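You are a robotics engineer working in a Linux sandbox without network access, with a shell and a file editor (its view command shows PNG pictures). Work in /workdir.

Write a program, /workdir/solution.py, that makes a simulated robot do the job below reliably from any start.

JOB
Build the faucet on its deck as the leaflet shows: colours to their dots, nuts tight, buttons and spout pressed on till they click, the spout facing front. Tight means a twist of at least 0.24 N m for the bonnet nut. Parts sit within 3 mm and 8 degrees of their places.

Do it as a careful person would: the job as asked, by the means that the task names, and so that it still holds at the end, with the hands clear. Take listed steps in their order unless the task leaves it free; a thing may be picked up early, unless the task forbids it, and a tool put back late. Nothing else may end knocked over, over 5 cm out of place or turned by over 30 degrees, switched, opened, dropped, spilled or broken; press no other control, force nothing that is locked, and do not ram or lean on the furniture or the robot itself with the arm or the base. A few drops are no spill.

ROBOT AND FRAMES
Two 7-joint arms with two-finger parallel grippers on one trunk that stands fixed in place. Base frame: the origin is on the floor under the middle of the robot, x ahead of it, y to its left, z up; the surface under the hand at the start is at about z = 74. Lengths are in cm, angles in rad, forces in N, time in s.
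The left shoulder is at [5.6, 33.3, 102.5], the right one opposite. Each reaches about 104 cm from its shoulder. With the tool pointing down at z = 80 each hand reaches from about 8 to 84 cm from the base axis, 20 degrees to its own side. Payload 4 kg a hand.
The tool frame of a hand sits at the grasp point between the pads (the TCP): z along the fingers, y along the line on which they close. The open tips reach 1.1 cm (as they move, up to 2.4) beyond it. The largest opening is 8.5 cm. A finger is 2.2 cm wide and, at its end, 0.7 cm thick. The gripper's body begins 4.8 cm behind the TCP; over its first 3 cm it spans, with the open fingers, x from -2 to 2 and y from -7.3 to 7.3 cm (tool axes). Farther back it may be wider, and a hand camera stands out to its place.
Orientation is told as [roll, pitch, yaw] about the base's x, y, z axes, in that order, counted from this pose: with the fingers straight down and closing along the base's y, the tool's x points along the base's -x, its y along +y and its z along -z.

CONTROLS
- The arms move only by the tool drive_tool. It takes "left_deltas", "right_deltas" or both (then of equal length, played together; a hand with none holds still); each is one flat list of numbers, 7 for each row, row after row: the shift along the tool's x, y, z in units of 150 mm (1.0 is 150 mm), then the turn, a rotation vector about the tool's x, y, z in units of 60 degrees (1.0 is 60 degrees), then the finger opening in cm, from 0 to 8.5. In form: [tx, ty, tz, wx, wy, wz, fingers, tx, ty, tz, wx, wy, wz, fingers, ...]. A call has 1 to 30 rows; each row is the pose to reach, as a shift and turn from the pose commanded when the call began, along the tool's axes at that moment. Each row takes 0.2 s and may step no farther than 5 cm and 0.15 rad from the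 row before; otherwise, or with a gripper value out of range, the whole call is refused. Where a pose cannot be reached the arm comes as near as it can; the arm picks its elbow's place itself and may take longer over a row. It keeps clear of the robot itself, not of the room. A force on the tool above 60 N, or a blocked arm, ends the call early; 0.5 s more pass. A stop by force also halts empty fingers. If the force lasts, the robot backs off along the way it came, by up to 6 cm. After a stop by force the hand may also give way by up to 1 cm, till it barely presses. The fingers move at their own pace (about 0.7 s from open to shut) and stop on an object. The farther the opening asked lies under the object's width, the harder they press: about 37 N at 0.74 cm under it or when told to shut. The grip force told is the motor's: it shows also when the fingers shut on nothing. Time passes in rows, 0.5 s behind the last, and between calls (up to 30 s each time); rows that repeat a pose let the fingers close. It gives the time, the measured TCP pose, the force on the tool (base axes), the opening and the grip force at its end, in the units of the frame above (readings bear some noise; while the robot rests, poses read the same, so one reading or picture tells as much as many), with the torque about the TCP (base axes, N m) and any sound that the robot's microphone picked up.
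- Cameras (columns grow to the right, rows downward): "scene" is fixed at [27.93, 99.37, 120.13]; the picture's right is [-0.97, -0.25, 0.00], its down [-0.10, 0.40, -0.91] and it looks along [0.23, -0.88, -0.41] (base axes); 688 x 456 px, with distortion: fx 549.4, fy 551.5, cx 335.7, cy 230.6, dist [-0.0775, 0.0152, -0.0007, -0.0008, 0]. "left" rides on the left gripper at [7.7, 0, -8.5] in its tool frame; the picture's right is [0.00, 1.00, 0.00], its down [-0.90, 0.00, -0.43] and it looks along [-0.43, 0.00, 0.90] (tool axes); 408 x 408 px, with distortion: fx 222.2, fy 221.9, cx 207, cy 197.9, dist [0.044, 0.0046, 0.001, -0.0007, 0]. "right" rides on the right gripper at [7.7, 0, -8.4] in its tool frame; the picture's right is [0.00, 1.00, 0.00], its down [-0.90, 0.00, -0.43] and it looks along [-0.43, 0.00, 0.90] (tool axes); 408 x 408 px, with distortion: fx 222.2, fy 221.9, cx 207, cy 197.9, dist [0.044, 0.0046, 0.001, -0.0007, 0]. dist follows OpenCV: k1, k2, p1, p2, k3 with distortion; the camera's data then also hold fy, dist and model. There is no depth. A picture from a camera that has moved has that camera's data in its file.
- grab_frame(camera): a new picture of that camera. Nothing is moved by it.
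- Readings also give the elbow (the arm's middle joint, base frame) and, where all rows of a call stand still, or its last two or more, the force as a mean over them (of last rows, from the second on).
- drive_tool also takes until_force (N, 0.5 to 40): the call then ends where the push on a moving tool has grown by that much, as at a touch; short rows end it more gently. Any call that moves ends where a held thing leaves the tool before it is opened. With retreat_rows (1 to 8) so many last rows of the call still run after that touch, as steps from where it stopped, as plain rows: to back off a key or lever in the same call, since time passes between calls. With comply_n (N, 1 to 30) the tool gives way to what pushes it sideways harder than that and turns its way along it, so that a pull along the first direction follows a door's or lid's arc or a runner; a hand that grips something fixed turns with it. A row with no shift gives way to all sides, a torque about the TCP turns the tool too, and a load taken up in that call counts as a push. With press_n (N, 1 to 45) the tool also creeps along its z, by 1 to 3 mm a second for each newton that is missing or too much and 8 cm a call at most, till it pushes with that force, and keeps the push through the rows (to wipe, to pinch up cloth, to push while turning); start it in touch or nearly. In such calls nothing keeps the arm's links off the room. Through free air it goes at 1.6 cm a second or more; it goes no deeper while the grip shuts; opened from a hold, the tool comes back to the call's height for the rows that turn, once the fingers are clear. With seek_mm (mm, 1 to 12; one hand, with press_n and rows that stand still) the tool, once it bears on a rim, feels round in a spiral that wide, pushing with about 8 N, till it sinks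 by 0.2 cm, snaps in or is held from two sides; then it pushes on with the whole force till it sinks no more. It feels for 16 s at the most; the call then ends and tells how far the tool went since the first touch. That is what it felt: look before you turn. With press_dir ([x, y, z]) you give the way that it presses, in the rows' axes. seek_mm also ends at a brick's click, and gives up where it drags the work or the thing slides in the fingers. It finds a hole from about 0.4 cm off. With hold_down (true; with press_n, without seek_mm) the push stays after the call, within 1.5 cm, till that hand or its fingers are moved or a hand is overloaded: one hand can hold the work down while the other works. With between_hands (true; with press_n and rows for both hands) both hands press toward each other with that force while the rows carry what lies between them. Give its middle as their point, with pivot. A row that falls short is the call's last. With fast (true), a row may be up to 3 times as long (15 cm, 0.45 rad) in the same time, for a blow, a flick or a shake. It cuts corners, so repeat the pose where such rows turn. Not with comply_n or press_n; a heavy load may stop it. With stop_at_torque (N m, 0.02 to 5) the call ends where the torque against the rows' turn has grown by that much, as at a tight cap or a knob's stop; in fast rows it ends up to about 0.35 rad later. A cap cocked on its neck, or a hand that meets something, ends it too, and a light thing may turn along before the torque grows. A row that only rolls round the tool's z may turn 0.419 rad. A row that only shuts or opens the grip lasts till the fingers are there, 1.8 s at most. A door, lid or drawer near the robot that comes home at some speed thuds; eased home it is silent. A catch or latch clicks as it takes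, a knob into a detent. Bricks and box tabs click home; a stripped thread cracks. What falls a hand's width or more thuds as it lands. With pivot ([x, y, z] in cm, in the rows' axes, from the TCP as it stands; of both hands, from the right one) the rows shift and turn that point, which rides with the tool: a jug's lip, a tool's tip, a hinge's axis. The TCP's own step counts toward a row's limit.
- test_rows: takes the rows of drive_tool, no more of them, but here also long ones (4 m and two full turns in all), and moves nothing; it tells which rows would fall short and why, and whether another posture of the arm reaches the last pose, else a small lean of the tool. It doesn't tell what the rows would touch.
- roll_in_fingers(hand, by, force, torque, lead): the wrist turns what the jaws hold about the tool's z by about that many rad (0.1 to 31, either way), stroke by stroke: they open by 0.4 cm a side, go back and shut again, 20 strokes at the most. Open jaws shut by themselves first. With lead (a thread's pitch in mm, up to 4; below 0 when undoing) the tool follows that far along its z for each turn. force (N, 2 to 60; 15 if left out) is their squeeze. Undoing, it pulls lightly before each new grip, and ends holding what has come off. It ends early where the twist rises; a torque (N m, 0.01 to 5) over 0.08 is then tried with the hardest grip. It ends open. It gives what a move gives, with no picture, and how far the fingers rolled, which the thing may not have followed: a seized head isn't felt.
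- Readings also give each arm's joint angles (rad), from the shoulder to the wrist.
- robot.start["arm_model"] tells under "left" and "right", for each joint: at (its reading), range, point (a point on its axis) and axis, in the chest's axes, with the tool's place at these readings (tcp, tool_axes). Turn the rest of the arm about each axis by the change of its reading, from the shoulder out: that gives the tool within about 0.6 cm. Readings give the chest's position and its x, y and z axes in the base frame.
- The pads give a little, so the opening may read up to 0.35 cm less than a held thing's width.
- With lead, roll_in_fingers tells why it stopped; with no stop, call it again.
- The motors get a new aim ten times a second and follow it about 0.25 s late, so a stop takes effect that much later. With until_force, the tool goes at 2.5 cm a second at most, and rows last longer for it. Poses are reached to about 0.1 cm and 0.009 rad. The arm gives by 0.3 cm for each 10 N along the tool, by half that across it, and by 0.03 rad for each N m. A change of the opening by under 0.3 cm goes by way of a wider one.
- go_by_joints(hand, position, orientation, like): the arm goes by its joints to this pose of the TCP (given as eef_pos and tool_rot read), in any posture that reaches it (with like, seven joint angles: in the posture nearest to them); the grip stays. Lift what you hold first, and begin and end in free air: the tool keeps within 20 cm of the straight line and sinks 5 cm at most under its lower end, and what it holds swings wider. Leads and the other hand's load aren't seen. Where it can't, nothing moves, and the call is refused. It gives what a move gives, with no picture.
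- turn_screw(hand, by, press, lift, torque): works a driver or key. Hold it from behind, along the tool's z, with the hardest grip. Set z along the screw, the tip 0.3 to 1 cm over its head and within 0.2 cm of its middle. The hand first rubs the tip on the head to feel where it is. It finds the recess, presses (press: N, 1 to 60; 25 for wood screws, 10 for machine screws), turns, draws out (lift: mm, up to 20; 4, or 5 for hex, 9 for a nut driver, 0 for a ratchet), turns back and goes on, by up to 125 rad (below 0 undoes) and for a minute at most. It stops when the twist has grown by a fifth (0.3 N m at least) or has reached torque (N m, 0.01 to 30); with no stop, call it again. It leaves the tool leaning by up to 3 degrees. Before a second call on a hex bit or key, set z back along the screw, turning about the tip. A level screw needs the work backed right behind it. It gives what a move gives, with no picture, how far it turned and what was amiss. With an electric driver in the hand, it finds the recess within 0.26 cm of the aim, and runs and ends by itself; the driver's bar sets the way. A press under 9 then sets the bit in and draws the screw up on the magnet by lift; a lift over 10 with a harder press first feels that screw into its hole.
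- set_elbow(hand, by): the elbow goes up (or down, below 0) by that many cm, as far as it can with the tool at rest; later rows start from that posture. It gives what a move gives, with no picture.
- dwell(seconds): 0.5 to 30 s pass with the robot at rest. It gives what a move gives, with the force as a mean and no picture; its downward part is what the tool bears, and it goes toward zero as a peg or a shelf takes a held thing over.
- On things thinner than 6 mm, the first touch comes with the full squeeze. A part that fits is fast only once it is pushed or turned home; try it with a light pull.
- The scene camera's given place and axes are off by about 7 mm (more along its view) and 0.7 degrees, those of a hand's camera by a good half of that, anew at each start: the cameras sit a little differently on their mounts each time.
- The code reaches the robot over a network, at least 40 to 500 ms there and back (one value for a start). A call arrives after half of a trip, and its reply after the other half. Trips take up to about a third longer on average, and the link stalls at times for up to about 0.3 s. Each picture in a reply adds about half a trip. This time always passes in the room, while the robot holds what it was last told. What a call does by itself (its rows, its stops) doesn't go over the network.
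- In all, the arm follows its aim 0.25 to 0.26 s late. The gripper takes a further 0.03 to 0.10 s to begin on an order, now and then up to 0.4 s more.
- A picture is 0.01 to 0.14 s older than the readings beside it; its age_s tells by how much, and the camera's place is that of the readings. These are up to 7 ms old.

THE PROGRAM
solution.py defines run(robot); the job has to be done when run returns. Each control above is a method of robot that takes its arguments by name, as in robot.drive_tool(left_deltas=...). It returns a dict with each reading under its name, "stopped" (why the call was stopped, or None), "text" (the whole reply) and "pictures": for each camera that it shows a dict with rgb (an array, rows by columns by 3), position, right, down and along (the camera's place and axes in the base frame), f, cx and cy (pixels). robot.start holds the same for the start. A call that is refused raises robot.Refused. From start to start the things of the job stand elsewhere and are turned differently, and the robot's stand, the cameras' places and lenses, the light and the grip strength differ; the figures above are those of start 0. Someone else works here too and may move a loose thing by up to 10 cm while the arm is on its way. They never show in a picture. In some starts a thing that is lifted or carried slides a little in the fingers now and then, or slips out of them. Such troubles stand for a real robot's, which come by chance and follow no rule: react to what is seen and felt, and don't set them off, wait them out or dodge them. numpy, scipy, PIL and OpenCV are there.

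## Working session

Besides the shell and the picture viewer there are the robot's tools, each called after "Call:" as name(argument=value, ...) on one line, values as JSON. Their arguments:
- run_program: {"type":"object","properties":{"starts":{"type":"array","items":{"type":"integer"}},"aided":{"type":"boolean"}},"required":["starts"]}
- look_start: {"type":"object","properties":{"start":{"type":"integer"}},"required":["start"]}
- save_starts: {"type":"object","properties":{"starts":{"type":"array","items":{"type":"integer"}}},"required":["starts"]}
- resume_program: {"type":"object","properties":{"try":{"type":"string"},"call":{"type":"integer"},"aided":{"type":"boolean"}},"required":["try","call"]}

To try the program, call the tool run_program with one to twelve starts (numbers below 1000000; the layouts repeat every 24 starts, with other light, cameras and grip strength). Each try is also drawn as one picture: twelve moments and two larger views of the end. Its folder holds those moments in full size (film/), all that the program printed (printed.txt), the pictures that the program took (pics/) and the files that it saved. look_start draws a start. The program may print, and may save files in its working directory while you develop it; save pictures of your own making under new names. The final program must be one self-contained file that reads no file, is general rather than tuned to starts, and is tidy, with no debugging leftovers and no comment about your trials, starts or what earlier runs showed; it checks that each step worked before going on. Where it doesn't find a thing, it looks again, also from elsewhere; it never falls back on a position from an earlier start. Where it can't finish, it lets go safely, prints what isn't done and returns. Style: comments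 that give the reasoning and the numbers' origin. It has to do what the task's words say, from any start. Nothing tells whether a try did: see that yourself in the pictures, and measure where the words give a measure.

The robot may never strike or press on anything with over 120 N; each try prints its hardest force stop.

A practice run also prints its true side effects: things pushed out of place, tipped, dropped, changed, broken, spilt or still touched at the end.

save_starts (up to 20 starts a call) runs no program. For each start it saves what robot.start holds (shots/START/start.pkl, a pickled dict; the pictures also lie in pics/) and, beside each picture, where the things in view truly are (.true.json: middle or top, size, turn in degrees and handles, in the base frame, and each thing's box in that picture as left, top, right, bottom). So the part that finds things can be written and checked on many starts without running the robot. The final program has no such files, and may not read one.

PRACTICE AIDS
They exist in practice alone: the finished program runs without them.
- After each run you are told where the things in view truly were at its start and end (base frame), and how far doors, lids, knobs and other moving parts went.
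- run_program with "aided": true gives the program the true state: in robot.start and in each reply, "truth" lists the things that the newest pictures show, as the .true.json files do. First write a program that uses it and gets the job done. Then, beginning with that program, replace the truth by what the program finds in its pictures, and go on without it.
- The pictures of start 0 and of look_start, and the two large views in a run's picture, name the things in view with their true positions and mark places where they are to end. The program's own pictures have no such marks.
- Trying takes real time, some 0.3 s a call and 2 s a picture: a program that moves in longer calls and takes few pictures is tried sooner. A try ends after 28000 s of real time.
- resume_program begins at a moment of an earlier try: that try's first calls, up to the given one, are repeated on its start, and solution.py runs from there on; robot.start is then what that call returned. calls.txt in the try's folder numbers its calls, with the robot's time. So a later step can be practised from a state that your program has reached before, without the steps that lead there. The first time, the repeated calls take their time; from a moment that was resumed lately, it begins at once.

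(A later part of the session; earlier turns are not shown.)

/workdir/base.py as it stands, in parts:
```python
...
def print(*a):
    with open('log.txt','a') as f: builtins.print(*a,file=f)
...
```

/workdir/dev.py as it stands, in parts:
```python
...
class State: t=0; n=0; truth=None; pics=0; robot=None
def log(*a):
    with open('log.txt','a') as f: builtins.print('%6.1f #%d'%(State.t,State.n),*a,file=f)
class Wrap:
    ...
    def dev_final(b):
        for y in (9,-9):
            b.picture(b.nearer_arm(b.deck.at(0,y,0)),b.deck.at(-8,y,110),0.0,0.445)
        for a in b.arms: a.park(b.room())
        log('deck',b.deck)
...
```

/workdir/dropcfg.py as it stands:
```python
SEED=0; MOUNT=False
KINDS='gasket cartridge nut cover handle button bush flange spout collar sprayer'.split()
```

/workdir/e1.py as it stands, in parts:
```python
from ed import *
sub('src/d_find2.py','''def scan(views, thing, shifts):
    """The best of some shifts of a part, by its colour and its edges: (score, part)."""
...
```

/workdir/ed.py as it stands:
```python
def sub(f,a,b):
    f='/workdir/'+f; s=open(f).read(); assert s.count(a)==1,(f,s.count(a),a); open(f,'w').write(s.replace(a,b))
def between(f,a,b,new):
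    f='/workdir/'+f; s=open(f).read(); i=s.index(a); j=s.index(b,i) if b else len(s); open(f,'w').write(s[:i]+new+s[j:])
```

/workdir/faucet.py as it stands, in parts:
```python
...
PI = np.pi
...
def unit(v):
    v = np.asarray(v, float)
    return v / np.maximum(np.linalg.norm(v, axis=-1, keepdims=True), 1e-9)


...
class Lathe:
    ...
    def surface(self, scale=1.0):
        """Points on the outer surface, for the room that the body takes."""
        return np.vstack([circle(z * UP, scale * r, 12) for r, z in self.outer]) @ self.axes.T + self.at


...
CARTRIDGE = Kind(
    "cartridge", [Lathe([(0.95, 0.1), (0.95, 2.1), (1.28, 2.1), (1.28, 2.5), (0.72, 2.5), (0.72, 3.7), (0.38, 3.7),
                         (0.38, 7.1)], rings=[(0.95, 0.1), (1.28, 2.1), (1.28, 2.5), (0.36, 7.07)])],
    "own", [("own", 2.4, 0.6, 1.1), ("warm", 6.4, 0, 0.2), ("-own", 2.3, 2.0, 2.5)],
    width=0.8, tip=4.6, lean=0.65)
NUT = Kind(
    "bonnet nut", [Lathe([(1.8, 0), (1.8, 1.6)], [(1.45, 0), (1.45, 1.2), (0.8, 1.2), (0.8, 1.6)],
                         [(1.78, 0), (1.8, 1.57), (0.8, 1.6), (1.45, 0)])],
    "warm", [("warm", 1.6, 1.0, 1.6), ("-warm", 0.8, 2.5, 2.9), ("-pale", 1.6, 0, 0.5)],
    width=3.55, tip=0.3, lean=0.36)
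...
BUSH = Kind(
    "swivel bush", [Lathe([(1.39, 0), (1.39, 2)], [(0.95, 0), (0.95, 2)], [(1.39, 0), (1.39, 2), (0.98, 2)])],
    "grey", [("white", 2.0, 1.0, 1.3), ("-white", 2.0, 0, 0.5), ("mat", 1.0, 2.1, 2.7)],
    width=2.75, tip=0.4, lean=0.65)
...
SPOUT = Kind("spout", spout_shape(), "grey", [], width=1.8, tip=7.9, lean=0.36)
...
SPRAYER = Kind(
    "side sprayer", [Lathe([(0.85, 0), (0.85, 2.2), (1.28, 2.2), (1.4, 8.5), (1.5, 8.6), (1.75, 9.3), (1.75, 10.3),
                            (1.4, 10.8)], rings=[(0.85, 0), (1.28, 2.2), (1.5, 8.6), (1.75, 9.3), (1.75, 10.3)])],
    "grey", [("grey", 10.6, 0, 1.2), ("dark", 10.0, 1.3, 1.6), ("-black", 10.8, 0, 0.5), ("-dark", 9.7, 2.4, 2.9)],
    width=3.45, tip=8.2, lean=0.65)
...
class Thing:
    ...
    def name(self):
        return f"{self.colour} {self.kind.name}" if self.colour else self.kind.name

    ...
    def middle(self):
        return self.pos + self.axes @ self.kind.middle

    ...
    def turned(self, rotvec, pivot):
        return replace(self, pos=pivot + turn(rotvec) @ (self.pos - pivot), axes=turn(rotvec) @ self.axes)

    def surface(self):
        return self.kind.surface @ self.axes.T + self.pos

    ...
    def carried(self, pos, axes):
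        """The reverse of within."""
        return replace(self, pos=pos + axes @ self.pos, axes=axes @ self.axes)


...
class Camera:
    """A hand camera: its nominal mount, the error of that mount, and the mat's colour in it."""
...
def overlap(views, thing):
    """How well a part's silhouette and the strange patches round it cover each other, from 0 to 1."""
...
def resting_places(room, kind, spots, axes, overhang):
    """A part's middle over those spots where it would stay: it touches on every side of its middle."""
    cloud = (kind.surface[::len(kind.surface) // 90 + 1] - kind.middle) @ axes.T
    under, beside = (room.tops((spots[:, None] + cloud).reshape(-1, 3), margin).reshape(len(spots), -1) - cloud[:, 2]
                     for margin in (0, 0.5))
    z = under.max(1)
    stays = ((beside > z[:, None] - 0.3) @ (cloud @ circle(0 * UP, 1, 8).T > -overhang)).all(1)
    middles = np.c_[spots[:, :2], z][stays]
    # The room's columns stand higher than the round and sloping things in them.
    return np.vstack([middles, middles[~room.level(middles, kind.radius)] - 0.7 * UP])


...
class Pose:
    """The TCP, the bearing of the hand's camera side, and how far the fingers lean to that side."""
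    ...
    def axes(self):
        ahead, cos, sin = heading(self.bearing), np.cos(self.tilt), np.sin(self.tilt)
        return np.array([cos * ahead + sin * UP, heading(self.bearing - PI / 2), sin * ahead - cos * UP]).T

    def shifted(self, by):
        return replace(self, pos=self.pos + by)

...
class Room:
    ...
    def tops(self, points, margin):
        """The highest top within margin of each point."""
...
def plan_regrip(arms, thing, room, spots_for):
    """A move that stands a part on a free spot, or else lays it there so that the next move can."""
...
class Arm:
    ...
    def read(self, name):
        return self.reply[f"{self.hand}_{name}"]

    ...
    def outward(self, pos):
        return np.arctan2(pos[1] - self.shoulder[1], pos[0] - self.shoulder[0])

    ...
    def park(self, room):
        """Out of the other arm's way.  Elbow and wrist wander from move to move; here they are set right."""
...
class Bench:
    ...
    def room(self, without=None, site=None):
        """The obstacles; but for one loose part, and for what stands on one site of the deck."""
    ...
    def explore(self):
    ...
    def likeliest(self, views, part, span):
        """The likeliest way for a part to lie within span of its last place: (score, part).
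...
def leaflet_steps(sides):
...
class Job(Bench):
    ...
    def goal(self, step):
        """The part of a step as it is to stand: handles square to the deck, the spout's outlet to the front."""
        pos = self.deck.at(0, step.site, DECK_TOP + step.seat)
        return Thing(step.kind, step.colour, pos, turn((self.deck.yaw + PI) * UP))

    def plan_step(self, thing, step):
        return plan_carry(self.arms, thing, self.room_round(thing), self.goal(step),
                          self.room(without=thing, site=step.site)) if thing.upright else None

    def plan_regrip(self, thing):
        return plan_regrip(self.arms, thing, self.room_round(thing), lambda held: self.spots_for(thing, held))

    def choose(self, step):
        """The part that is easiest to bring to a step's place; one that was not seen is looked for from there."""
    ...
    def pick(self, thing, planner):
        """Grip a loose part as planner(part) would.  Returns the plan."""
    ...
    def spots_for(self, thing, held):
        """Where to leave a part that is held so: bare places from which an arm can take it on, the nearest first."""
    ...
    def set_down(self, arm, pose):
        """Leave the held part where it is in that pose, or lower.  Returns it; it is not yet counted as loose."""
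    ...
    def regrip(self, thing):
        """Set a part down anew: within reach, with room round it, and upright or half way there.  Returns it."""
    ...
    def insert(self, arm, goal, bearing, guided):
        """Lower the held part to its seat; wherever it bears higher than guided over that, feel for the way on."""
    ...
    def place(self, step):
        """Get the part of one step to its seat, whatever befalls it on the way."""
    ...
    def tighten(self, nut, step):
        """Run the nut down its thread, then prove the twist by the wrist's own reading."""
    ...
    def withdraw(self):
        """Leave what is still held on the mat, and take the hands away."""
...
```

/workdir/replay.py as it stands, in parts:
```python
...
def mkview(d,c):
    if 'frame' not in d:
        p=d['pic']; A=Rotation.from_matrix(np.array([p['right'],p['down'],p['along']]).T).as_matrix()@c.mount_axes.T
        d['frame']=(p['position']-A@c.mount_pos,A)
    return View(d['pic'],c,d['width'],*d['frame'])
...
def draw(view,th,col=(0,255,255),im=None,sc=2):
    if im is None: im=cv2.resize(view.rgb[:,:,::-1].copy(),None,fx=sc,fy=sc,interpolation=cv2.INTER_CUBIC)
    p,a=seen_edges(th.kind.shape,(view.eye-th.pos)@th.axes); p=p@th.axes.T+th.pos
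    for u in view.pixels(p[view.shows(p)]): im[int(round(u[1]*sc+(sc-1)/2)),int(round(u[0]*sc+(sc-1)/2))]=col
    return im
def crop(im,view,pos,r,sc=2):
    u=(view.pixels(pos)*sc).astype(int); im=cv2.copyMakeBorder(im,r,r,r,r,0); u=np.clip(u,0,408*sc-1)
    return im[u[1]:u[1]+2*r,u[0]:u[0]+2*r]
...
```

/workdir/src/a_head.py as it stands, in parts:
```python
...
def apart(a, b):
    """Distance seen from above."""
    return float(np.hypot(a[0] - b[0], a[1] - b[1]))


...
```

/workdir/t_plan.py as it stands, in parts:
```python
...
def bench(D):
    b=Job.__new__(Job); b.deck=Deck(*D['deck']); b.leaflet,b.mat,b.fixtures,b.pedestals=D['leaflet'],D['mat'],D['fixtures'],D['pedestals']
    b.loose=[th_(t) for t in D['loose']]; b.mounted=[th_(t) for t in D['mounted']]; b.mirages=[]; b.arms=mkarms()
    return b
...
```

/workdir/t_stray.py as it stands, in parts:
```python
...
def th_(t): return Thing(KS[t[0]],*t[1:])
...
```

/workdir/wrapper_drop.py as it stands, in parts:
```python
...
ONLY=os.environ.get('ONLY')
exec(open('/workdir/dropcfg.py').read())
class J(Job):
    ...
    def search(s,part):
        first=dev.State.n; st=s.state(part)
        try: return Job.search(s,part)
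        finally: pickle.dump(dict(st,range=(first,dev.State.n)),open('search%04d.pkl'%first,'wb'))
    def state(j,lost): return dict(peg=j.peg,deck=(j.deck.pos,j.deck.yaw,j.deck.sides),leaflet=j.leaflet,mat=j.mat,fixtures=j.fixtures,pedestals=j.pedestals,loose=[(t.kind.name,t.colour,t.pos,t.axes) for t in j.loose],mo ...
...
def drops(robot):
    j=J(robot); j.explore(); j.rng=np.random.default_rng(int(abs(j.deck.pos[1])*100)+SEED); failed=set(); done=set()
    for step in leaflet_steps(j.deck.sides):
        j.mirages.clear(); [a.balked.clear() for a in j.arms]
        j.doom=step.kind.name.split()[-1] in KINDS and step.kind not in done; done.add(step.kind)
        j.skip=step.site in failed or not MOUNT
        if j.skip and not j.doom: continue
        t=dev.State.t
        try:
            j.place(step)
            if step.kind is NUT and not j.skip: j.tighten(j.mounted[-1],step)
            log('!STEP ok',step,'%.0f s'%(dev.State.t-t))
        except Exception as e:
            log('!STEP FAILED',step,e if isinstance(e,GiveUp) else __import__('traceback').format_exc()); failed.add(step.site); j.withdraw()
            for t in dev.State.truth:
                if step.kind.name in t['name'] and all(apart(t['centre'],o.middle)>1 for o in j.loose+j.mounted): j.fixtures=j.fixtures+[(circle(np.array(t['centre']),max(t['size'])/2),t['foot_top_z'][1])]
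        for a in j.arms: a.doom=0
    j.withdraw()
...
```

```bash
cd /workdir; cut -c1-330 runs/022_start0/log.txt
```

```text
   6.9 #1   . go_by l 0  [42.04, 52.02, 100.05] [-0.002, -0.004, 3.14] F [-0.1, 0.4, 0.4] T [0.01, 0.01, -0.04] w 8.5 0.0 j [-0.5  0.3 -0.1  1.7  0.   1.2  0.5]  
  13.7 #2   . go_by r 0  [41.96, -52.08, 100.03] [0.0, 0.002, 3.14] F [-0.7, 1.3, 0.2] T [-0.03, 0.05, -0.02] w 8.52 0.1 j [-0.5  0.3 -0.1  1.7  0.   1.2  0.5]  
  13.7 #2 ['stopped', 'text', 'every row is in reach', 'truth', 'pictures']
  13.7 #2 0 left take tw0.4 t0.35 s45 b0.3 put tw0.0 t-0.14 s48 b0.8 every row is in reach
  13.7 #2 1 left take tw1.1 t-0.25 s67 b1.3 put tw-0.9 t1.15 s53 b1.1 every row is in reach
  13.7 #2 2 right take tw1.2 t0.25 s63 b1.0 put tw0.0 t-0.03 s44 b0.6 every row is in reach
  13.7 #2 3 left take tw-2.1 t-0.05 s61 b0.9 put tw-0.9 t1.15 s52 b1.1 every row is in reach
  13.7 #2 4 right take tw-0.5 t-0.35 s47 b0.9 put tw-0.9 t1.15 s44 b1.1 every row is in reach
  13.7 #2 5 right take tw1.6 t-0.45 s64 b1.2 put tw-0.9 t1.05 s48 b1.0 every row is in reach
  13.7 #2 6 right take tw1.4 t0.05 s56 b0.9 put tw0.0 t0.36 s41 b0.1 every row is in reach
  13.7 #2 7 left take tw-0.4 t0.85 s69 b0.5 put tw0.0 t-0.65 s59 b1.6 every row is in reach
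  13.7 #2 8 right take tw2.2 t-0.35 s54 b0.7 put tw0.0 t-0.75 s59 b1.5 every row is in reach
  13.7 #2 9 left take tw0.5 t0.05 s68 b1.2 put tw0.0 t0.51 s46 b0.0 every row is in reach
  13.7 #2 10 right take tw1.1 t0.25 s53 b0.7 put tw-0.9 t0.57 s44 b0.6 every row is in reach
  13.7 #2 11 right take tw-0.5 t0.55 s47 b0.4 put tw0.0 t-0.75 s62 b1.6 every row is in reach
  13.7 #2 12 left take tw1.3 t-0.25 s67 b1.2 put tw1.4 t1.15 s50 b1.3 every row is in reach
  13.7 #2 13 left take tw0.5 t0.00 s60 b1.0 put tw0.0 t0.00 s42 b0.5 every row is in reach
  13.7 #2 14 right take tw1.0 t-0.15 s61 b1.1 put tw-0.9 t1.15 s47 b1.1 every row is in reach
  13.7 #2 15 right take tw-1.0 t-0.05 s58 b1.0 put tw0.0 t0.13 s43 b0.4 every row is in reach
  13.7 #2 16 right take tw-0.4 t0.15 s70 b1.1 put tw-0.4 t0.88 s46 b0.7 every row is in reach
  13.7 #2 17 left take tw0.0 t-0.35 s50 b1.0 put tw1.4 t1.10 s47 b1.2 every row is in reach
  13.7 #2 18 right take tw1.9 t0.05 s48 b0.7 put tw0.9 t1.15 s47 b1.1 every row is in reach
  13.7 #2 19 right take tw1.1 t-0.05 s61 b1.0 put tw0.0 t-0.05 s43 b0.6 every row is in reach
  13.7 #2 20 right take tw0.2 t-0.25 s50 b0.9 put tw0.0 t-0.25 s45 b0.8 every row is in reach
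  13.7 #2 21 left take tw0.8 t-0.05 s48 b0.7 put tw0.9 t1.15 s47 b1.1 every row is in reach
  13.7 #2 22 right take tw1.2 t-0.65 s66 b1.5 put tw0.9 t1.15 s49 b1.1 every row is in reach
  13.7 #2 23 right take tw-0.1 t-0.35 s56 b1.1 put tw-0.9 t1.11 s49 b1.1 every row is in reach
  13.7 #2 24 right take tw-0.1 t-0.35 s44 b0.9 put tw-0.9 t1.10 s49 b1.1 every row is in reach
  13.7 #2 25 right take tw0.9 t-0.55 s48 b1.0 put tw0.9 t1.07 s46 b1.0 every row is in reach
  13.7 #2 END cpu 0.15776069000000004
```

```bash
cd /workdir; cat > t_s.py <<'E'
from t_plan import bench,th_,mkview,Camera,pickle,glob,np,cv2,F,facing,overlap,draw,crop,sys,replace,apart
def load(f):
    D=pickle.load(open(f,'rb')); run=f.rsplit('/',1)[0]; V=[]
    for n in range(D['range'][0],D['range'][1]+1):
        try: d=pickle.load(open(f'{run}/p{n:04d}.pkl','rb'))
        except FileNotFoundError: continue
        c=Camera.__new__(Camera); c.mount_pos,c.mount_axes=d['mount']; c.error=d['error']; c.mat=d['mat']
        v=mkview(d,c); v.truth=d['truth']; V.append(v)
    b=bench(D); b.peg=D['peg']; return b,V,th_(D['lost'])
def close(f,show=True):
    b,V,lost=load(f); V=V[-4:]; got=[]
    mid=np.mean([v.eye for v in V],0); T=[t for v in V for t in v.truth or [] if lost.kind.name in t['name']]
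    T=min(T,key=lambda t:apart(t['centre'],mid),default=None); c=np.array(T['centre']) if T else mid
    lost=replace(lost,pos=c-lost.axes@lost.kind.middle)
    F.dev_offers=lambda b,views,part,offers:got.extend(offers)
    b.likeliest(V,lost,2); got.sort(key=lambda o:-o[0]); seen=[]; ims=[]
    print(f,lost.name,'true',T and (T['centre'],T['tilt']))
    for s,t in got:
        if all(abs(t.lean-l)>0.3 for l in seen):
            seen.append(t.lean); print('   %.2f'%s,'lean %d'%np.degrees(t.lean),t.middle-c,'overlap %.2f'%overlap(V,t))
            if len(ims)<3: ims.append(np.hstack([crop(draw(v,t,sc=2),v,c,100,2) for v in V]))
    return ims
if __name__=='__main__':
    ims=[]
    for f in sys.argv[1:]: ims+=close(f)
    cv2.imwrite('v/a.png',np.vstack(ims))
E
ls runs/021_start22/search04*; python3 t_s.py runs/021_start22/search046*.pkl
```

```text
runs/021_start22/search0404.pkl
runs/021_start22/search0437.pkl
runs/021_start22/search0468.pkl
runs/021_start22/search0499.pkl
runs/021_start22/search0468.pkl valve cover true ([50.4, 27.3, 76.4], 95)
   0.41 lean 10 [-0.29 -0.5  -0.09] overlap 0.56
   0.39 lean 97 [-0.08 -0.64 -0.46] overlap 0.55
   0.37 lean 170 [-0.   -0.47 -1.63] overlap 0.56
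   0.36 lean 42 [-0.38 -1.01  0.32] overlap 0.48
```

View /workdir/v/a.png

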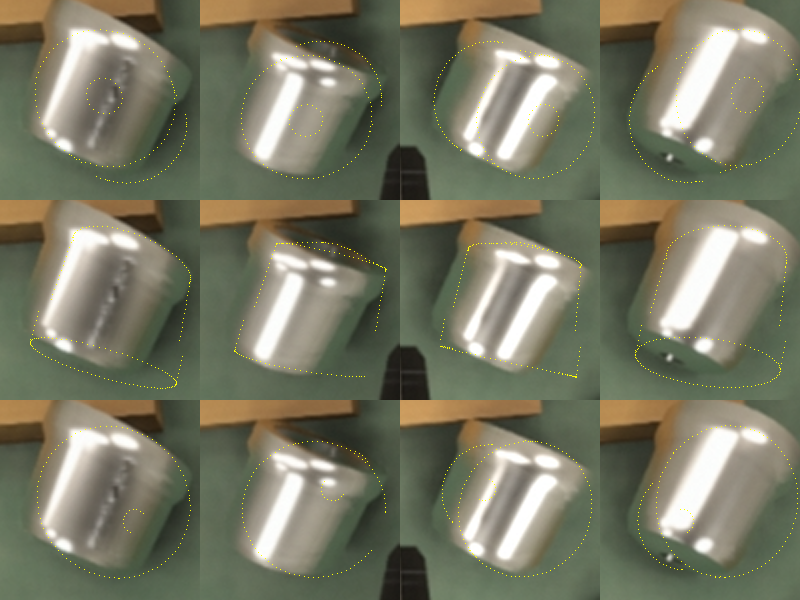

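```bash
cd /workdir; cat > /tmp/e.py <<'E'
from ed import *
f='src/d_find2.py'
sub(f,'''    under, beside = (room.tops((spots[:, None] + cloud).reshape(-1, 3), margin).reshape(len(spots), -1) - cloud[:, 2]
                     for margin in (0, 0.5))
''','''    inner = cloud - 0.5 * unit(cloud * [1, 1, 0])   # the room's outlines are true only to 0.5 cm
    under, beside = (room.tops((spots[:, None] + points).reshape(-1, 3), margin).reshape(len(spots), -1) - cloud[:, 2]
                     for points, margin in ((inner, 0), (cloud, 0.5)))
''')
E
python3 /tmp/e.py; sh build.sh;  python3 t_s.py runs/021_start22/search046*.pkl
cat > wrapper_upset.py <<'E'
import sys,os
sys.path.insert(0,'/workdir')
import cv2; cv2.setNumThreads(1)
import dev, faucet as F, numpy as np, pickle, traceback
from faucet import *
from dev import log
exec(open('/workdir/dropcfg.py').read())
class J(Job):
    blind=False
    def search(s,part):
        first=dev.State.n; st=s.state(part)
        try: return Job.search(s,part)
        finally: pickle.dump(dict(st,range=(first,dev.State.n)),open('search%04d.pkl'%first,'wb'))
    def state(j,lost): return dict(peg=j.peg,deck=(j.deck.pos,j.deck.yaw,j.deck.sides),leaflet=j.leaflet,mat=j.mat,fixtures=j.fixtures,pedestals=j.pedestals,loose=[(t.kind.name,t.colour,t.pos,t.axes) for t in j.loose],mounted=[(t.kind.name,t.colour,t.pos,t.axes) for t in j.mounted],lost=(lost.kind.name,lost.colour,lost.pos,lost.axes))
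    def sight(s,view,thing):
        if s.blind:
            flip(thing)
            try: Job.sight(s,view,thing)
            finally: flip(thing)
        else: Job.sight(s,view,thing)
def flip(t):
    u=t.turned(PI*t.axes[:,0],t.middle); t.pos,t.axes=u.pos,u.axes
def upset(j,step,times):
    j.site=j.goal(step).pos; thing=j.choose(step); log('!UPSET',thing.name,times)
    if thing.kind in (CARTRIDGE,SPRAYER,SPOUT,BUSH):
        c=j.pick(thing,lambda p:j.plan_step(p,step) or j.plan_regrip(p)); a=c.arm
        spots=[s for s in j.spots_for(replace(thing,kind=SPOUT),replace(thing,kind=SPOUT,axes=np.eye(3))) if a.side*s[1]>0 and apart(s,a.shoulder)>52]
        p=Pose(np.zeros(3),a.outward(spots[0])+0.9,min(c.take.tilt+1.0,1.15)); part=a.held.carried(p.pos,p.axes)
        p=p.shifted(spots[0]-np.r_[part.middle[:2],part.surface()[:,2].min()])
        thing=j.set_down(a,p); a.park(j.room()); j.search(thing); return
    for k in range(times):
        flip(thing); j.blind=True; be=F.by_edges; F.by_edges=lambda v,t:t if abs(t.lean-PI)<0.2 or v.opening<t.kind.width+2.6 else be(v,t)
        try: thing=j.regrip(thing)
        finally: j.blind=False; F.by_edges=be
        thing=j.search(thing)
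def go(robot):
    j=J(robot); j.explore(); plan=UPSET[int(j.deck.sides['red']>0)] if 0 else UPSET[min(UPSET,key=lambda y:abs(y-j.deck.pos[1]))]; done=set()
    for step in leaflet_steps(j.deck.sides):
        j.mirages.clear(); [a.balked.clear() for a in j.arms]; t=dev.State.t; n=step.kind.name.split()[-1]
        if n in plan and n not in done:
            done.add(n)
            try: upset(j,step,plan[n])
            except Exception: log('!UPSET FAILED',traceback.format_exc()[-300:]); j.withdraw()
        try:
            j.place(step)
            if step.kind is NUT: j.tighten(j.mounted[-1],step)
            log('!STEP ok',step,'%.0f s'%(dev.State.t-t))
        except Exception as e:
            log('!STEP FAILED',step,e if isinstance(e,GiveUp) else traceback.format_exc()); break
    j.withdraw(); F.dev_final(j)
def run(robot): dev.run(robot,go)
E
grep -h "^ *[0-9.]* #[0-9]* deck" runs/01[34]_start{1,2,3,4,5,6}/log.txt | cut -c1-120;  grep -h "calibration" runs/01[34]_start{1,2,3,4,5,6}/log.txt | cut -c1-120
```

```text
runs/021_start22/search0468.pkl valve cover true ([50.4, 27.3, 76.4], 95)
   0.43 lean 90 [ 0.04 -0.62 -0.5 ] overlap 0.57
   0.42 lean 23 [ 0.22 -0.28  0.51] overlap 0.52
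   0.40 lean 0 [-0.21 -0.25 -0.05] overlap 0.56
   0.36 lean 42 [-0.38 -1.01  0.32] overlap 0.48
   0.36 lean 179 [ 0.29 -0.12 -0.75] overlap 0.52
1122.6 #350 deck Deck(pos=array([56.46,  4.02, 77.4 ]), yaw=np.float64(0.009994594579560978), sides={'red': 1, 'blue': -
1296.9 #423 deck Deck(pos=array([56.68, -7.74, 77.4 ]), yaw=np.float64(0.020944356294951554), sides={'red': 1, 'blue': -
1324.2 #388 deck Deck(pos=array([54.53, -4.05, 77.4 ]), yaw=np.float64(0.12584408918792284), sides={'red': 1, 'blue': -1
 199.3 #45 calibration 0.06350150173294367 Deck(pos=array([56.46,  4.02, 77.4 ]), yaw=np.float64(0.009994594579560978), 
 209.4 #46 calibration 0.06272231905406045 Deck(pos=array([56.68, -7.74, 77.4 ]), yaw=np.float64(0.020944356294951554), 
 244.2 #45 calibration 0.09841210025012259 Deck(pos=array([54.53, -4.05, 77.4 ]), yaw=np.float64(0.12584408918792284), s
```

```bash
cd /workdir; cat >> dropcfg.py <<'E'

UPSET={4.0:dict(cartridge=1,nut=2,cover=1,button=2,spout=1),-7.7:dict(cover=2,button=1,bush=1,collar=1,sprayer=1,nut=1)}
E
cp wrapper_upset.py solution.py
```

```text
(no output)
```

Call:
run_program(starts=[1,2], aided=true)

```text
start 1: the program ran to its end; ended at 1712 s after 653 calls; force stops 0; side effects: none; picture: runs/023_start1/film.png
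truly, at the start (base frame, cm): faucet display deck middle [60.4, 3.5, 78.7], turned -89.0 degrees; base gasket middle [74.8, 11.2, 75.6], turned -94.0 degrees; base gasket middle [74.2, 2.4, 75.6], turned -94.0 degrees; base gasket middle [73.5, -6.4, 75.6], turned -94.0 degrees; red cartridge middle [78.2, 20.9, 77.6], turned -115.0 degrees; valve cover middle [75.1, 34.0, 76.3], turned -61.0 degrees; cross handle middle [91.5, -28.8, 75.0], turned -122.0 degrees; blue cartridge middle [45.4, -0.7, 77.6], turned 74.0 degrees; valve cover middle [42.2, 26.7, 76.3], turned -94.0 degrees; cross handle middle [77.5, -31.4, 75.0], turned -120.0 degrees; spout flange middle [71.8, -17.8, 74.7], turned 79.0 degrees; swivel bush middle [46.7, -29.8, 75.0], turned -161.0 degrees; sprayer collar middle [48.2, -17.7, 75.5], turned 35.0 degrees; side sprayer middle [49.3, -10.4, 79.4], turned -83.0 degrees; bonnet nut middle [70.5, 21.8, 74.8], turned 127.0 degrees; red index button middle [77.7, 40.3, 74.7], turned -28.0 degrees
truly, at the end (base frame, cm): faucet display deck middle [60.4, 3.5, 78.7], turned -89.0 degrees; base gasket middle [60.2, 17.7, 77.6], turned -107.0 degrees; base gasket middle [60.4, -2.6, 77.6], turned -120.0 degrees; base gasket middle [60.3, 7.5, 77.6], turned -79.0 degrees; red cartridge middle [31.0, 39.2, 75.3], turned 138.0 degrees; valve cover middle [75.1, 34.0, 76.3], turned -61.0 degrees; cross handle middle [91.5, -28.8, 75.0], turned -122.0 degrees; blue cartridge middle [45.4, -0.7, 77.6], turned 74.0 degrees; valve cover middle [42.2, 26.7, 76.3], turned -94.0 degrees; cross handle middle [77.5, -31.4, 75.0], turned -120.0 degrees; spout flange middle [71.8, -17.8, 74.7], turned 79.0 degrees; swivel bush middle [46.7, -29.8,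 75.0], turned -161.0 degrees; sprayer collar middle [48.2, -17.7, 75.5], turned 35.0 degrees; side sprayer middle [49.3, -10.4, 79.4], turned -83.0 degrees; bonnet nut middle [70.5, 21.8, 74.8], turned 127.0 degrees; red index button middle [77.7, 40.3, 74.7], turned -28.0 degrees

start 2: the program ran to its end; ended at 2540 s after 978 calls; force stops 0; side effects: none; picture: runs/023_start2/film.png
truly, at the start (base frame, cm): faucet display deck middle [57.5, -8.5, 78.7], turned -90.0 degrees; base gasket middle [70.9, 2.5, 75.6], turned -89.0 degrees; base gasket middle [71.0, -6.3, 75.6], turned -89.0 degrees; base gasket middle [71.2, -15.1, 75.6], turned -89.0 degrees; red cartridge middle [67.9, 22.1, 77.6], turned -73.0 degrees; valve cover middle [47.4, 26.0, 76.3], turned -158.0 degrees; cross handle middle [73.1, -39.4, 75.0], turned 121.0 degrees; blue cartridge middle [51.2, 36.6, 77.6], turned -141.0 degrees; valve cover middle [75.3, 18.7, 76.3], turned 131.0 degrees; cross handle middle [87.0, -37.6, 75.0], turned -107.0 degrees; spout flange middle [44.6, -27.9, 74.7], turned 21.0 degrees; swivel bush middle [70.9, -25.6, 75.0], turned 110.0 degrees; sprayer collar middle [63.7, -34.6, 75.5], turned -115.0 degrees; side sprayer middle [43.4, -11.3, 79.4], turned 23.0 degrees; bonnet nut middle [61.3, 26.9, 74.8], turned 67.0 degrees; red index button middle [69.2, 33.6, 74.7], turned -42.0 degrees
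truly, at the end (base frame, cm): faucet display deck middle [57.5, -8.5, 78.7], turned -90.0 degrees; base gasket middle [57.6, -14.7, 77.6], turned -107.0 degrees; base gasket middle [57.5, -4.4, 77.6], turned -82.0 degrees; base gasket middle [57.5, 5.7, 77.6], turned -82.0 degrees; red cartridge middle [57.5, 5.7, 81.8], turned -91.0 degrees; valve cover middle [57.4, -14.7, 80.1], turned 136.0 degrees; cross handle middle [57.5, 5.7, 83.5], turned 180.0 degrees; valve cover middle [57.4, 5.7, 80.1], turned 114.0 degrees; cross handle middle [57.5, -14.7, 83.5], turned -90.0 degrees; spout flange middle [57.5, -4.4, 78.5], turned 59.0 degrees; swivel bush middle [57.5, -4.4, 79.2], turned 160.0 degrees; sprayer collar middle [57.5, -23.3, 77.1], turned -95.0 degrees; side sprayer middle [57.5, -23.3, 81.6], turned -57.0 degrees; red index button middle [63.9, -16.8, 75.0], turned -115.0 degrees; blue index button middle [57.5, -14.7, 85.2], turned 39.0 degrees; gooseneck spout middle [53.2, -4.5, 87.3], turned -89.0 degrees
```

```bash
cd /workdir; cat > ev.sh <<'E'
grep -h "PRINT\|#[0-9]* !\|#[0-9]* grip \|#[0-9]* drag \|CRASH" runs/$1/log.txt | sed 's/^ *[0-9.]* //; s/array//g; s/np.float64//g; s/  */ /g' | cut -c1-${2:-130}
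E
sh ev.sh 023_start1 | tail -n +7 | head -50
```

```text
#131 !UPSET red cartridge 1
#137 grip red cartridge 0.84 21.7 [0.01 0.02 0.01] -0.17 0.24
#165 !found red cartridge [68.44 46.75 75.04] lean 101 true [(([-0.04, 0.05, 0.06]), 101)]
#175 grip red cartridge 2.46 20.6 [-0.09 0.01 0. ] 1.14 1.15
#289 PRINT red cartridge at the left valve: a close look does not show the red cartridge
#351 !found red cartridge [26.16 52.23 77.5 ] lean 0 true [(([-2.46, -0.13, -2. ]), 81)]
#361 grip red cartridge 0.0 16.6 [-0.03 0.07 0.01] 0.74 0.0
#362 PRINT red cartridge at the left valve: the jaws did not close on the red cartridge
#425 !found red cartridge [25.59 51.96 75.51] lean 80 true [(([-1.89, 0.14, -0.01]), 81)]
#432 grip red cartridge 2.51 20.7 [-0.02 -0.04 0.03] -0.44 1.0499999999999998
#460 PRINT red cartridge at the left valve: a close look does not show the red cartridge
#480 PRINT red cartridge at the left valve: a close look does not show the red cartridge
#500 PRINT red cartridge at the left valve: a close look does not show the red cartridge
#520 PRINT red cartridge at the left valve: a close look does not show the red cartridge
#584 PRINT red cartridge at the left valve: a close look does not show the red cartridge
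#646 PRINT red cartridge at the left valve: a close look does not show the red cartridge
#646 !STEP FAILED red cartridge at the left valve 10 attempts at the red cartridge at the left valve failed
```

```bash
cd /workdir; sh ev.sh 023_start2 | tail -n +9 | head -120
```

```text
#141 !UPSET bonnet nut 1
#148 grip bonnet nut 3.61 19.0 [0.03 0.01 0.01] -1.57 -0.35000000000000003
#177 !found bonnet nut [44.48 12.38 75.8 ] lean 90 true [(([16.82, 14.52, -1. ]), 0)]
#184 grip bonnet nut 3.48 19.7 [ 0.05 -0.01 -0.03] -0.11 0.0
#186 PRINT bonnet nut at the left valve: the part left the fingers
#205 !found bonnet nut [58.1 11.98 74.8 ] lean 0 true [(([-0. , 0.02, 0. ]), 0)]
#213 grip bonnet nut 3.57 19.3 [-0.03 0.02 -0.01] -1.43 0.24
#253 !STEP ok bonnet nut at the left valve 375 s
#253 !UPSET valve cover 2
#260 grip valve cover 4.55 19.5 [ 0.16 -0.08 0.37] -0.26 -0.35000000000000003
#263 !UPSET FAILED way, step=3.5)
#270 grip valve cover 4.55 19.8 [0.02 0.01 0.09] -0.21 0.12
#281 !STEP ok valve cover at the left valve 66 s
#290 grip cross handle 3.28 19.6 [ 0.01 -0.05 0.02] -0.23 0.0
#303 !STEP ok cross handle at the left valve 54 s
#303 !UPSET red index button 1
#311 grip red index button 1.84 19.4 [-0.01 0.02 -0.04] -0.52 0.7499999999999998
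#340 !found red index button [60.19 42.14 74.67] lean 0 true [(([-0.09, 0.06, 0.33]), 90)]
#347 grip red index button 2.0 19.7 [-0.01 -0.03 -0.02] 0.16 0.0
#373 !STEP ok red index button at the left valve 176 s
#383 grip blue cartridge 0.86 19.7 [ 0.07 -0.02 0.01] 0.07 0.12
#397 !STEP ok blue cartridge at the right valve 42 s
#407 grip bonnet nut 3.56 19.8 [0.01 0.04 0.03] 0.95 0.34999999999999987
#436 !found bonnet nut [ 35.98 -23.94 74.8 ] lean 0 true [(([21.52, 29.64, 5.6 ]), 0)]
#444 grip bonnet nut 3.55 19.8 [ 0.03 0.02 -0.03] 0.3 0.0
#510 !STEP ok bonnet nut at the right valve 328 s
#573 !found valve cover [50.02 23.3 77.18] lean 23 true [(([ 0.08, -0. , -0.08]), 22)]
#581 grip valve cover 4.52 19.6 [ 0.01 -0.06 0.09] 0.06 -0.050000000000000044
#609 !found valve cover [45. 17.99 76.35] lean 0 true [(([ 0.1 , -0.09, -0.05]), 0)]
#619 grip valve cover 4.59 20.0 [-0. -0.02 0.05] 0.92 0.0
#631 !STEP ok valve cover at the right valve 345 s
#638 grip cross handle 2.23 20.5 [-0.04 -0.02 0.01] 0.48 0.5
#640 PRINT cross handle at the right valve: the part left the fingers
#659 !found cross handle [ 71.74 -40.63 75. ] lean 0 true [(([-0.04, -0.07, 0. ]), 0)]
#669 grip cross handle 3.28 19.4 [ 0.02 0.06 -0.05] -0.3 0.0
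#679 !STEP ok cross handle at the right valve 116 s
#686 grip blue index button 1.89 20.2 [0.02 0.05 0.03] 0.04 0.12
#698 !STEP ok blue index button at the right valve 38 s
#698 !UPSET swivel bush 1
#710 grip swivel bush 2.74 19.9 [-0.09 0.02 0.04] 0.12 0.0
#711 !UPSET FAILED 42, in go
#726 grip swivel bush 2.81 20.3 [-0.04 0.03 -0.04] 0.17 0.0
#736 !STEP ok swivel bush at the middle post 84 s
#746 grip spout flange 5.02 19.9 [-0.04 -0.03 -0.03] 0.14 0.0
#757 !STEP ok spout flange at the middle post 37 s
#764 grip spout 1.8 20.1 [0.05 0. 0.04] 0.11 0.0
#776 !STEP ok spout at the middle post 39 s
#776 !UPSET sprayer collar 1
#783 grip sprayer collar 4.07 19.5 [ 0.01 -0.04 0.04] 0.79 -0.35000000000000003
#816 !found sprayer collar [45.62 6.17 75.82] lean 67 true [(([0.08, 0.03, 0.08]), 69)]
#827 grip sprayer collar 4.23 19.8 [ 0.01 -0.04 0.08] -0.17 1.0499999999999998
#855 !found sprayer collar [ 45.12 -23.98 75.5 ] lean 0 true [(([-0.02, -0.02, 0. ]), 0)]
#863 grip sprayer collar 4.2 19.4 [ 0.01 -0.04 -0.05] 0.23 0.0
#885 !STEP ok sprayer collar at the sprayer hole 279 s
#885 !UPSET side sprayer 1
#891 grip side sprayer 3.5 20.4 [ 0.01 -0. 0.02] 1.58 0.0
#919 !found side sprayer [ 69.14 -35.85 75.49] lean 86 true [(([ 0.06, -0.05, 0.01]), 87)]
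#925 grip side sprayer 3.49 20.0 [ 0.01 -0.05 0.04] 0.85 0.95
#954 !found side sprayer [ 44.98 -26.9 79.4 ] lean 0 true [(([ 0.02, -0.1 , 0. ]), 0)]
#960 grip side sprayer 3.48 19.8 [-0.03 -0.03 -0.02] 0.16 0.0
#970 !STEP ok side sprayer at the sprayer hole 212 s
```

```bash
cd /workdir; . ./show.sh; cat show.sh; show 023_start1 166 186 | cut -c1-250; grep -h "likeliest" runs/023_start1/log.txt | cut -c1-260 | sed -n 3,9p
```

```text
show () 
{ 
    awk -v a=$2 -v b=$3 '{n=substr($2,2)+0; if(n>=a&&n<=b)print}' runs/$1/log.txt | sed 's/array//g; s/np.float64//g; s/ j \[[^]]*\]//' | cut -c1-${4:-230}
}
 397.6 #166   . drive l 17  [68.56, 46.94, 89.17] [-0.003, 1.15, -2.012] F [-0.5, -0.3, -0.7] T [0.0, -0.02, 0.0] w 4.77 0.1  
 397.6 #167 edges red cartridge 0.48 [-0.01 -0.06  0.  ]
 399.9 #168   . drive l 6  [68.53, 46.98, 79.2] [-0.005, 1.15, -2.014] F [-0.1, -0.1, -0.2] T [0.0, 0.02, -0.01] w 4.77 0.1  
 399.9 #169 edges red cartridge 0.52 [0.02 0.06 0.  ]
 402.9 #170   . drive l 9 {'until_force': 4} [68.63, 46.93, 76.24] [-0.003, 1.148, -2.012] F [-1.0, 1.0, -1.0] T [0.02, -0.01, 0.02] w 4.77 0.1 stopped in row 9 (left hand): the force on the tool changed by as much as was asked 
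 404.3 #171   . drive l 3  [68.63, 46.94, 76.18] [-0.005, 1.147, -2.014] F [0.8, -0.8, 1.1] T [-0.07, 0.05, -0.01] w 4.77 0.0  
 405.6 #172   . drive l 3  [68.5, 47.01, 76.12] [-0.007, 1.143, -2.014] F [1.4, 0.8, 1.4] T [-0.21, 0.11, 0.1] w 4.77 0.0  
 407.0 #173   . drive l 3  [68.63, 47.05, 76.08] [-0.003, 1.15, -2.013] F [0.0, 0.0, -0.4] T [-0.03, -0.01, 0.02] w 4.77 0.0  
 408.4 #174   . drive l 3  [68.49, 47.0, 76.1] [-0.003, 1.15, -2.013] F [-0.5, 0.4, -0.2] T [0.0, 0.03, 0.0] w 4.77 0.0  
 410.3 #175   . drive l 4  [68.49, 47.01, 76.1] [-0.003, 1.15, -2.013] F [-0.5, 0.1, -0.1] T [0.01, -0.02, 0.01] w 2.46 20.6  
 410.3 #175 grip red cartridge 2.46 20.6 [-0.09  0.01  0.  ] 1.14 1.15
 410.3 #176 held gripped red cartridge across 0.06 q 0.47 true [(([-0.04,  0.01,  0.05]), 100, -23.0)]
 412.4 #177   . drive l 5  [68.53, 47.0, 77.57] [-0.003, 1.15, -2.013] F [-0.4, -0.6, 0.0] T [-0.01, 0.0, 0.03] w 2.46 21.2  
 417.9 #178   . drive l 21  [51.92, 26.83, 79.53] [0.004, -0.611, 3.004] F [1.1, 0.3, -0.2] T [-0.03, -0.01, -0.03] w 2.46 20.7  
 420.9 #179   . drive l 20 {'until_force': 3} [51.89, 26.89, 77.16] [0.004, -0.611, 3.004] F [0.9, -0.1, -0.1] T [-0.01, 0.01, -0.01] w 2.46 21.1 stopped in row 11 (left hand): the force on the tool changed by as much as was asked
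 422.1 #180   . drive l 2  [51.89, 26.89, 77.16] [0.004, -0.611, 3.004] F [-0.4, 1.1, -0.1] T [0.01, 0.03, 0.02] w 2.46 20.9  
 423.7 #181   . drive l 4  [51.89, 26.89, 77.14] [0.0, -0.62, 3.005] F [0.6, 0.2, 1.1] T [0.0, 0.01, 0.02] w 2.46 1.5  
 425.7 #182   . drive l 6  [51.88, 26.87, 84.61] [0.0, -0.614, 3.006] F [-0.3, -0.8, 0.1] T [0.01, -0.01, 0.02] w 2.46 1.3  
 430.1 #183   . drive l 18  [42.11, 52.08, 100.04] [0.002, -0.003, 3.14] F [-0.3, 0.2, -0.5] T [0.01, -0.04, -0.02] w 2.46 1.8  
 434.9 #184   . drive l 19  [39.68, 19.07, 93.02] [0.0, 0.443, 3.14] F [0.4, 0.2, 0.6] T [-0.01, 0.0, 0.01] w 2.46 19.9  
 437.8 #186   . drive l 9  [49.74, 19.19, 93.08] [0.0, 0.445, 3.141] F [0.4, -0.7, -0.4] T [-0.02, 0.02, -0.01] w 2.46 19.3  
 444.1 #191 likeliest red cartridge 20 red [(np.float64(0.38), array([36.  , 19.64, 75.04]), np.float64(1.76)), (np.float64(0.38), array([36.  , 19.64, 75.04]), np.float64(1.76)), (np.float64(0.38), array([35.86, 19.22, 77.5 ]), np.float64(0.0)), (np.float64(0
 537.9 #232 likeliest red cartridge 160 red [(np.float64(0.16), array([38.63, 34.92, 75.51]), np.float64(1.41)), (np.float64(0.16), array([38.63, 34.92, 75.51]), np.float64(1.41)), (np.float64(0.15), array([39.79, 34.78, 77.5 ]), np.float64(0.0)), (np.float64(
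 654.8 #275 likeliest red cartridge 160 red [(np.float64(0.11), array([48.49, 19.69, 75.51]), np.float64(1.41)), (np.float64(0.11), array([48.49, 19.69, 75.51]), np.float64(1.41)), (np.float64(0.1), array([48.22, 20.03, 75.51]), np.float64(1.41)), (np.float64(
 728.7 #289 likeliest red cartridge 2 red []
 741.5 #297 likeliest red cartridge 20 red [(np.float64(0.0), array([0., 0., 0.]), np.float64(1.76)), (np.float64(0.0), array([0., 0., 0.]), np.float64(1.76)), (np.float64(0.0), array([0., 0., 0.]), np.float64(1.76)), (np.float64(0.0), array([0., 0., 0.]), np.
 822.3 #338 likeliest red cartridge 160 red [(np.float64(0.27), array([26.39, 51.4 , 77.5 ]), np.float64(0.0)), (np.float64(0.24), array([26.66, 51.51, 75.51]), np.float64(1.41)), (np.float64(0.23), array([25.74, 53.2 , 75.04]), np.float64(1.76)), (np.float64(
 879.6 #351 likeliest red cartridge 2 red [(np.float64(0.23), array([26.16, 52.23, 77.5 ]), np.float64(0.0)), (np.float64(0.22), array([27.1 , 50.99, 75.04]), np.float64(1.76)), (np.float64(0.22), array([27.04, 50.93, 75.04]), np.float64(1.76)), (np.float64(0.
```

```bash
cd /workdir; . ./show.sh; show 023_start2 184 186 | cut -c1-250; echo; show 023_start2 256 263 | cut -c1-250; echo; show 023_start2 347 373 | cut -c1-200; echo;  show 023_start2 636 640 | cut -c1-250
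```

```text
 437.1 #184   . drive l 4  [61.32, 26.9, 76.57] [0.002, 0.005, 3.027] F [0.3, -0.4, -0.7] T [0.0, 0.0, 0.01] w 3.48 19.7  
 437.1 #184 grip bonnet nut 3.48 19.7 [ 0.05 -0.01 -0.03] -0.11 0.0
 437.1 #185 held gripped bonnet nut across 0.01 q 0.58 true [(([ 0.03, -0.  ,  0.  ]), 0, 68.0)]
 441.0 #186   . drive l 15  [57.89, 8.32, 90.61] [0.005, 0.01, 2.7] F [-1.3, -1.5, -0.5] T [0.16, -0.09, 0.0] w 2.08 0.1 stopped in row 13 (left hand): the held thing left the tool 
 441.0 #186 PRINT bonnet nut at the left valve: the part left the fingers

 703.2 #256 sight valve cover 2.5 0.31 [ 0.07 -0.13  0.  ]
 705.6 #257   . drive l 5  [47.75, 25.8, 81.44] [-0.003, -0.351, 2.878] F [-0.2, -0.5, -0.3] T [-0.01, 0.02, 0.0] w 6.82 0.1  
 709.1 #259   . drive l 11 {'until_force': 4} [47.72, 25.8, 77.15] [-0.003, -0.351, 2.878] F [0.7, -0.1, -0.2] T [0.02, 0.0, 0.03] w 6.82 0.1  
 711.1 #260   . drive l 4  [47.88, 25.75, 77.48] [-0.007, -0.345, 2.878] F [0.6, -0.7, 7.1] T [0.1, -0.04, 0.02] w 4.55 19.5  
 711.1 #260 grip valve cover 4.55 19.5 [ 0.16 -0.08  0.37] -0.26 -0.35000000000000003
 711.1 #261 held gripped valve cover across 0.54 q 0.21 true [(([ 0.02, -0.01,  0.05]), 0, -159.0)]
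 713.4 #262   . drive l 5  [47.67, 25.84, 78.61] [-0.003, -0.351, 2.878] F [0.4, 0.3, -1.5] T [-0.03, 0.0, 0.01] w 4.55 19.9  
 717.1 #263   . drive l 19  [56.33, 25.93, 82.78] [0.012, 0.543, -2.777] F [-0.3, -1.6, -0.1] T [0.08, 0.0, 0.03] w 3.08 0.1 stopped in row 13 (left hand): the held thing left the tool 
 717.1 #263 !UPSET FAILED way, step=3.5)

 924.6 #347   . drive l 4  [60.02, 42.12, 76.65] [0.01, -0.001, -2.981] F [0.3, 0.5, 0.5] T [0.03, 0.03, -0.01] w 2.0 19.7  
 924.6 #347 grip red index button 2.0 19.7 [-0.01 -0.03 -0.02] 0.16 0.0
 924.6 #348 held gripped red index button across -0.12 q 0.34 true [(([ 0.08, -0.08, -0.24]), 90, -132.0)]
 930.1 #349   . drive l 21  [57.46, 5.77, 90.85] [0.01, 0.003, 2.653] F [0.0, 0.0, 0.2] T [0.0, -0.01, 0.0] w 2.0 19.9  
 932.1 #350   . drive l 6 {'until_force': 4} [57.44, 5.78, 88.95] [0.01, 0.002, 2.653] F [-0.3, -0.3, -1.7] T [0.03, 0.01, 0.01] w 2.0 19.8  
 933.5 #351   . drive l 3  [57.42, 5.68, 88.72] [0.01, 0.002, 2.653] F [1.1, 0.5, -0.9] T [-0.02, -0.01, 0.0] w 2.0 20.1  
 934.9 #352   . drive l 3  [57.42, 5.68, 88.73] [0.01, 0.002, 2.653] F [0.1, 0.1, -0.2] T [-0.06, 0.01, 0.03] w 2.0 19.6  
 936.3 #353   . drive l 3  [57.48, 5.79, 88.66] [0.01, 0.002, 2.653] F [-0.2, 0.1, 0.0] T [0.0, 0.01, -0.03] w 2.0 19.5  
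 937.7 #354   . drive l 3  [57.48, 5.78, 88.67] [0.01, 0.002, 2.653] F [0.2, -0.1, 0.1] T [0.0, 0.01, 0.01] w 2.0 20.1  
 937.7 #355 held above red index button across 0.82 q 0.34 true [(([ 0.08, -0.09, -0.22]), 90, -169.0)]
 939.8 #356   . drive l 14 {'until_force': 4} [57.5, 5.75, 88.05] [0.01, 0.002, 2.653] F [-0.9, -0.5, 1.6] T [0.02, 0.02, 0.04] w 2.0 20.0 stopped in row 4 (left hand): the force on the tool changed b
 939.8 #356 insert red index button 0.9 [ 0.05 -0.01] 
 941.4 #357   . drive l 12 {'until_force': 7} [57.55, 5.75, 87.97] [0.01, 0.002, 2.653] F [0.2, 0.1, 0.3] T [-0.01, 0.02, -0.01] w 1.36 17.2 stopped in row 4 (left hand): the force on the tool changed
 941.4 #357 insert red index button 0.82 [ 0.1  -0.01] 
 951.5 #358   . drive l 1 {'press_n': 8, 'seek_mm': 4} [58.26, 6.3, 87.81] [0.005, 0.003, 2.651] F [-3.1, 3.8, 8.1] T [0.04, 0.15, -0.07] w 1.33 17.2  {'the left tool went since the first touch': [0.7
 953.0 #359   . drive l 11 {'until_force': 7} [58.27, 6.16, 87.83] [0.005, 0.005, 2.651] F [0.8, -0.3, -0.3] T [0.02, 0.0, 0.01] w 1.33 16.7 stopped in row 3 (left hand): the force on the tool changed
 953.0 #359 insert red index button 0.68 [0.83 0.4 ] 
 954.5 #360   . drive l 11 {'until_force': 7} [58.26, 6.15, 87.83] [0.005, 0.003, 2.651] F [0.4, 0.6, 1.0] T [0.03, 0.0, -0.02] w 1.33 17.0 stopped in row 3 (left hand): the force on the tool changed 
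 954.5 #360 insert red index button 0.68 [0.81 0.4 ] 
 968.2 #361   . drive l 1 {'press_n': 8, 'seek_mm': 4} [58.69, 5.14, 86.95] [0.007, 0.007, 2.658] F [1.5, -0.3, 0.6] T [0.0, -0.02, -0.01] w 1.26 16.8 stopped in row 1 (left hand): it sank and bears a
 969.7 #362   . drive l 9 {'until_force': 7} [58.71, 5.14, 86.95] [0.007, 0.007, 2.66] F [-1.1, 0.5, 0.1] T [0.02, 0.01, -0.01] w 1.26 16.8 stopped in row 3 (left hand): the force on the tool changed 
 969.7 #362 insert red index button -0.2 [ 1.27 -0.62] 
 971.7 #363   . drive l 8 {'until_force': 10} [58.73, 5.14, 86.94] [0.007, 0.007, 2.66] F [-0.8, -0.4, 1.1] T [0.02, 0.0, -0.01] w 1.26 17.0 stopped in row 6 (left hand): the force on the tool changed
 972.9 #364   . drive l 2  [58.74, 5.13, 86.94] [0.007, 0.007, 2.66] F [0.2, -0.8, 0.9] T [0.01, -0.01, -0.02] w 1.26 16.6  
 972.9 #364 press 10 [ 1.3  -0.63 -0.21] 
 975.7 #365   . drive l 10 {'until_force': 20} [58.75, 5.11, 86.92] [0.005, 0.007, 2.66] F [-5.1, 3.1, 17.7] T [0.17, 0.31, -0.02] w 1.26 16.7  
 976.9 #366   . drive l 2  [58.74, 5.12, 86.93] [0.005, 0.007, 2.66] F [0.0, -0.2, 2.3] T [0.04, 0.02, 0.03] w 1.26 16.9  
 976.9 #366 press 20 [ 1.3  -0.64 -0.22] 
 980.1 #367   . drive l 12 {'until_force': 30} [58.75, 5.11, 86.91] [0.005, 0.007, 2.66] F [-7.1, 2.6, 22.7] T [0.2, 0.35, -0.03] w 1.26 17.3  
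 981.3 #368   . drive l 2  [58.74, 5.11, 86.93] [0.005, 0.007, 2.66] F [-0.9, 0.8, 1.6] T [0.05, 0.05, -0.02] w 1.26 16.7  
 981.3 #368 press 30 [ 1.3  -0.65 -0.22] 
 982.5 #369   . drive l 2  [58.74, 5.11, 86.93] [0.005, 0.007, 2.66] F [-0.4, 0.3, 2.6] T [0.02, 0.04, 0.0] w 1.26 16.8  
 984.5 #370   . drive l 4  [58.72, 5.1, 86.9] [0.005, 0.007, 2.66] F [0.0, -0.5, 0.7] T [-0.03, 0.03, -0.01] w 3.48 0.0  
 986.4 #371   . drive l 5  [58.75, 5.2, 92.85] [0.005, 0.007, 2.66] F [-1.2, -0.4, 0.3] T [0.03, 0.0, -0.02] w 3.48 0.0  
 986.4 #372 after red index button dz -0.75 q 0.28 [ 0.31 -0.25] q 0.31 true []
 986.4 #373 !STEP ok red index button at the left valve 176 s
 986.4 #373 plan blue cartridge [51.14 36.68 74.  ] left 1.16 Pose(pos=([50.93, 36.66, 81.15]), bearing=(0.07381737054778892), tilt=0.12) Pose(pos=([ 57.32, -14.52,  85.4 ]), bearing=(-0.7462573134770

1713.9 #636   . drive r 5 {'until_force': 4} [86.34, -37.94, 77.62] [0.002, 0.501, -2.66] F [0.4, 0.6, 0.0] T [-0.01, -0.01, 0.02] w 5.52 0.0  
1715.3 #637   . drive r 3  [86.39, -37.87, 77.61] [0.002, 0.501, -2.66] F [0.0, -0.3, 0.3] T [-0.01, 0.01, 0.0] w 5.52 0.1  
1717.3 #638   . drive r 4  [86.39, -37.88, 77.65] [0.002, 0.501, -2.66] F [-0.1, 0.4, 0.5] T [0.04, -0.01, 0.01] w 2.23 20.5  
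1717.3 #638 grip cross handle 2.23 20.5 [-0.04 -0.02  0.01] 0.48 0.5
1717.3 #639 held gripped cross handle across -0.21 q 0.47 true [(([-0.14, -0.02, -0.08]), 0, -107.0)]
1722.1 #640   . drive r 13  [65.39, -41.58, 80.11] [0.0, 0.505, 2.557] F [0.5, -0.1, -0.2] T [0.02, -0.04, 0.0] w 0.72 0.1 stopped in row 13 (right hand): the held thing left the tool 
1722.1 #640 PRINT cross handle at the right valve: the part left the fingers
```

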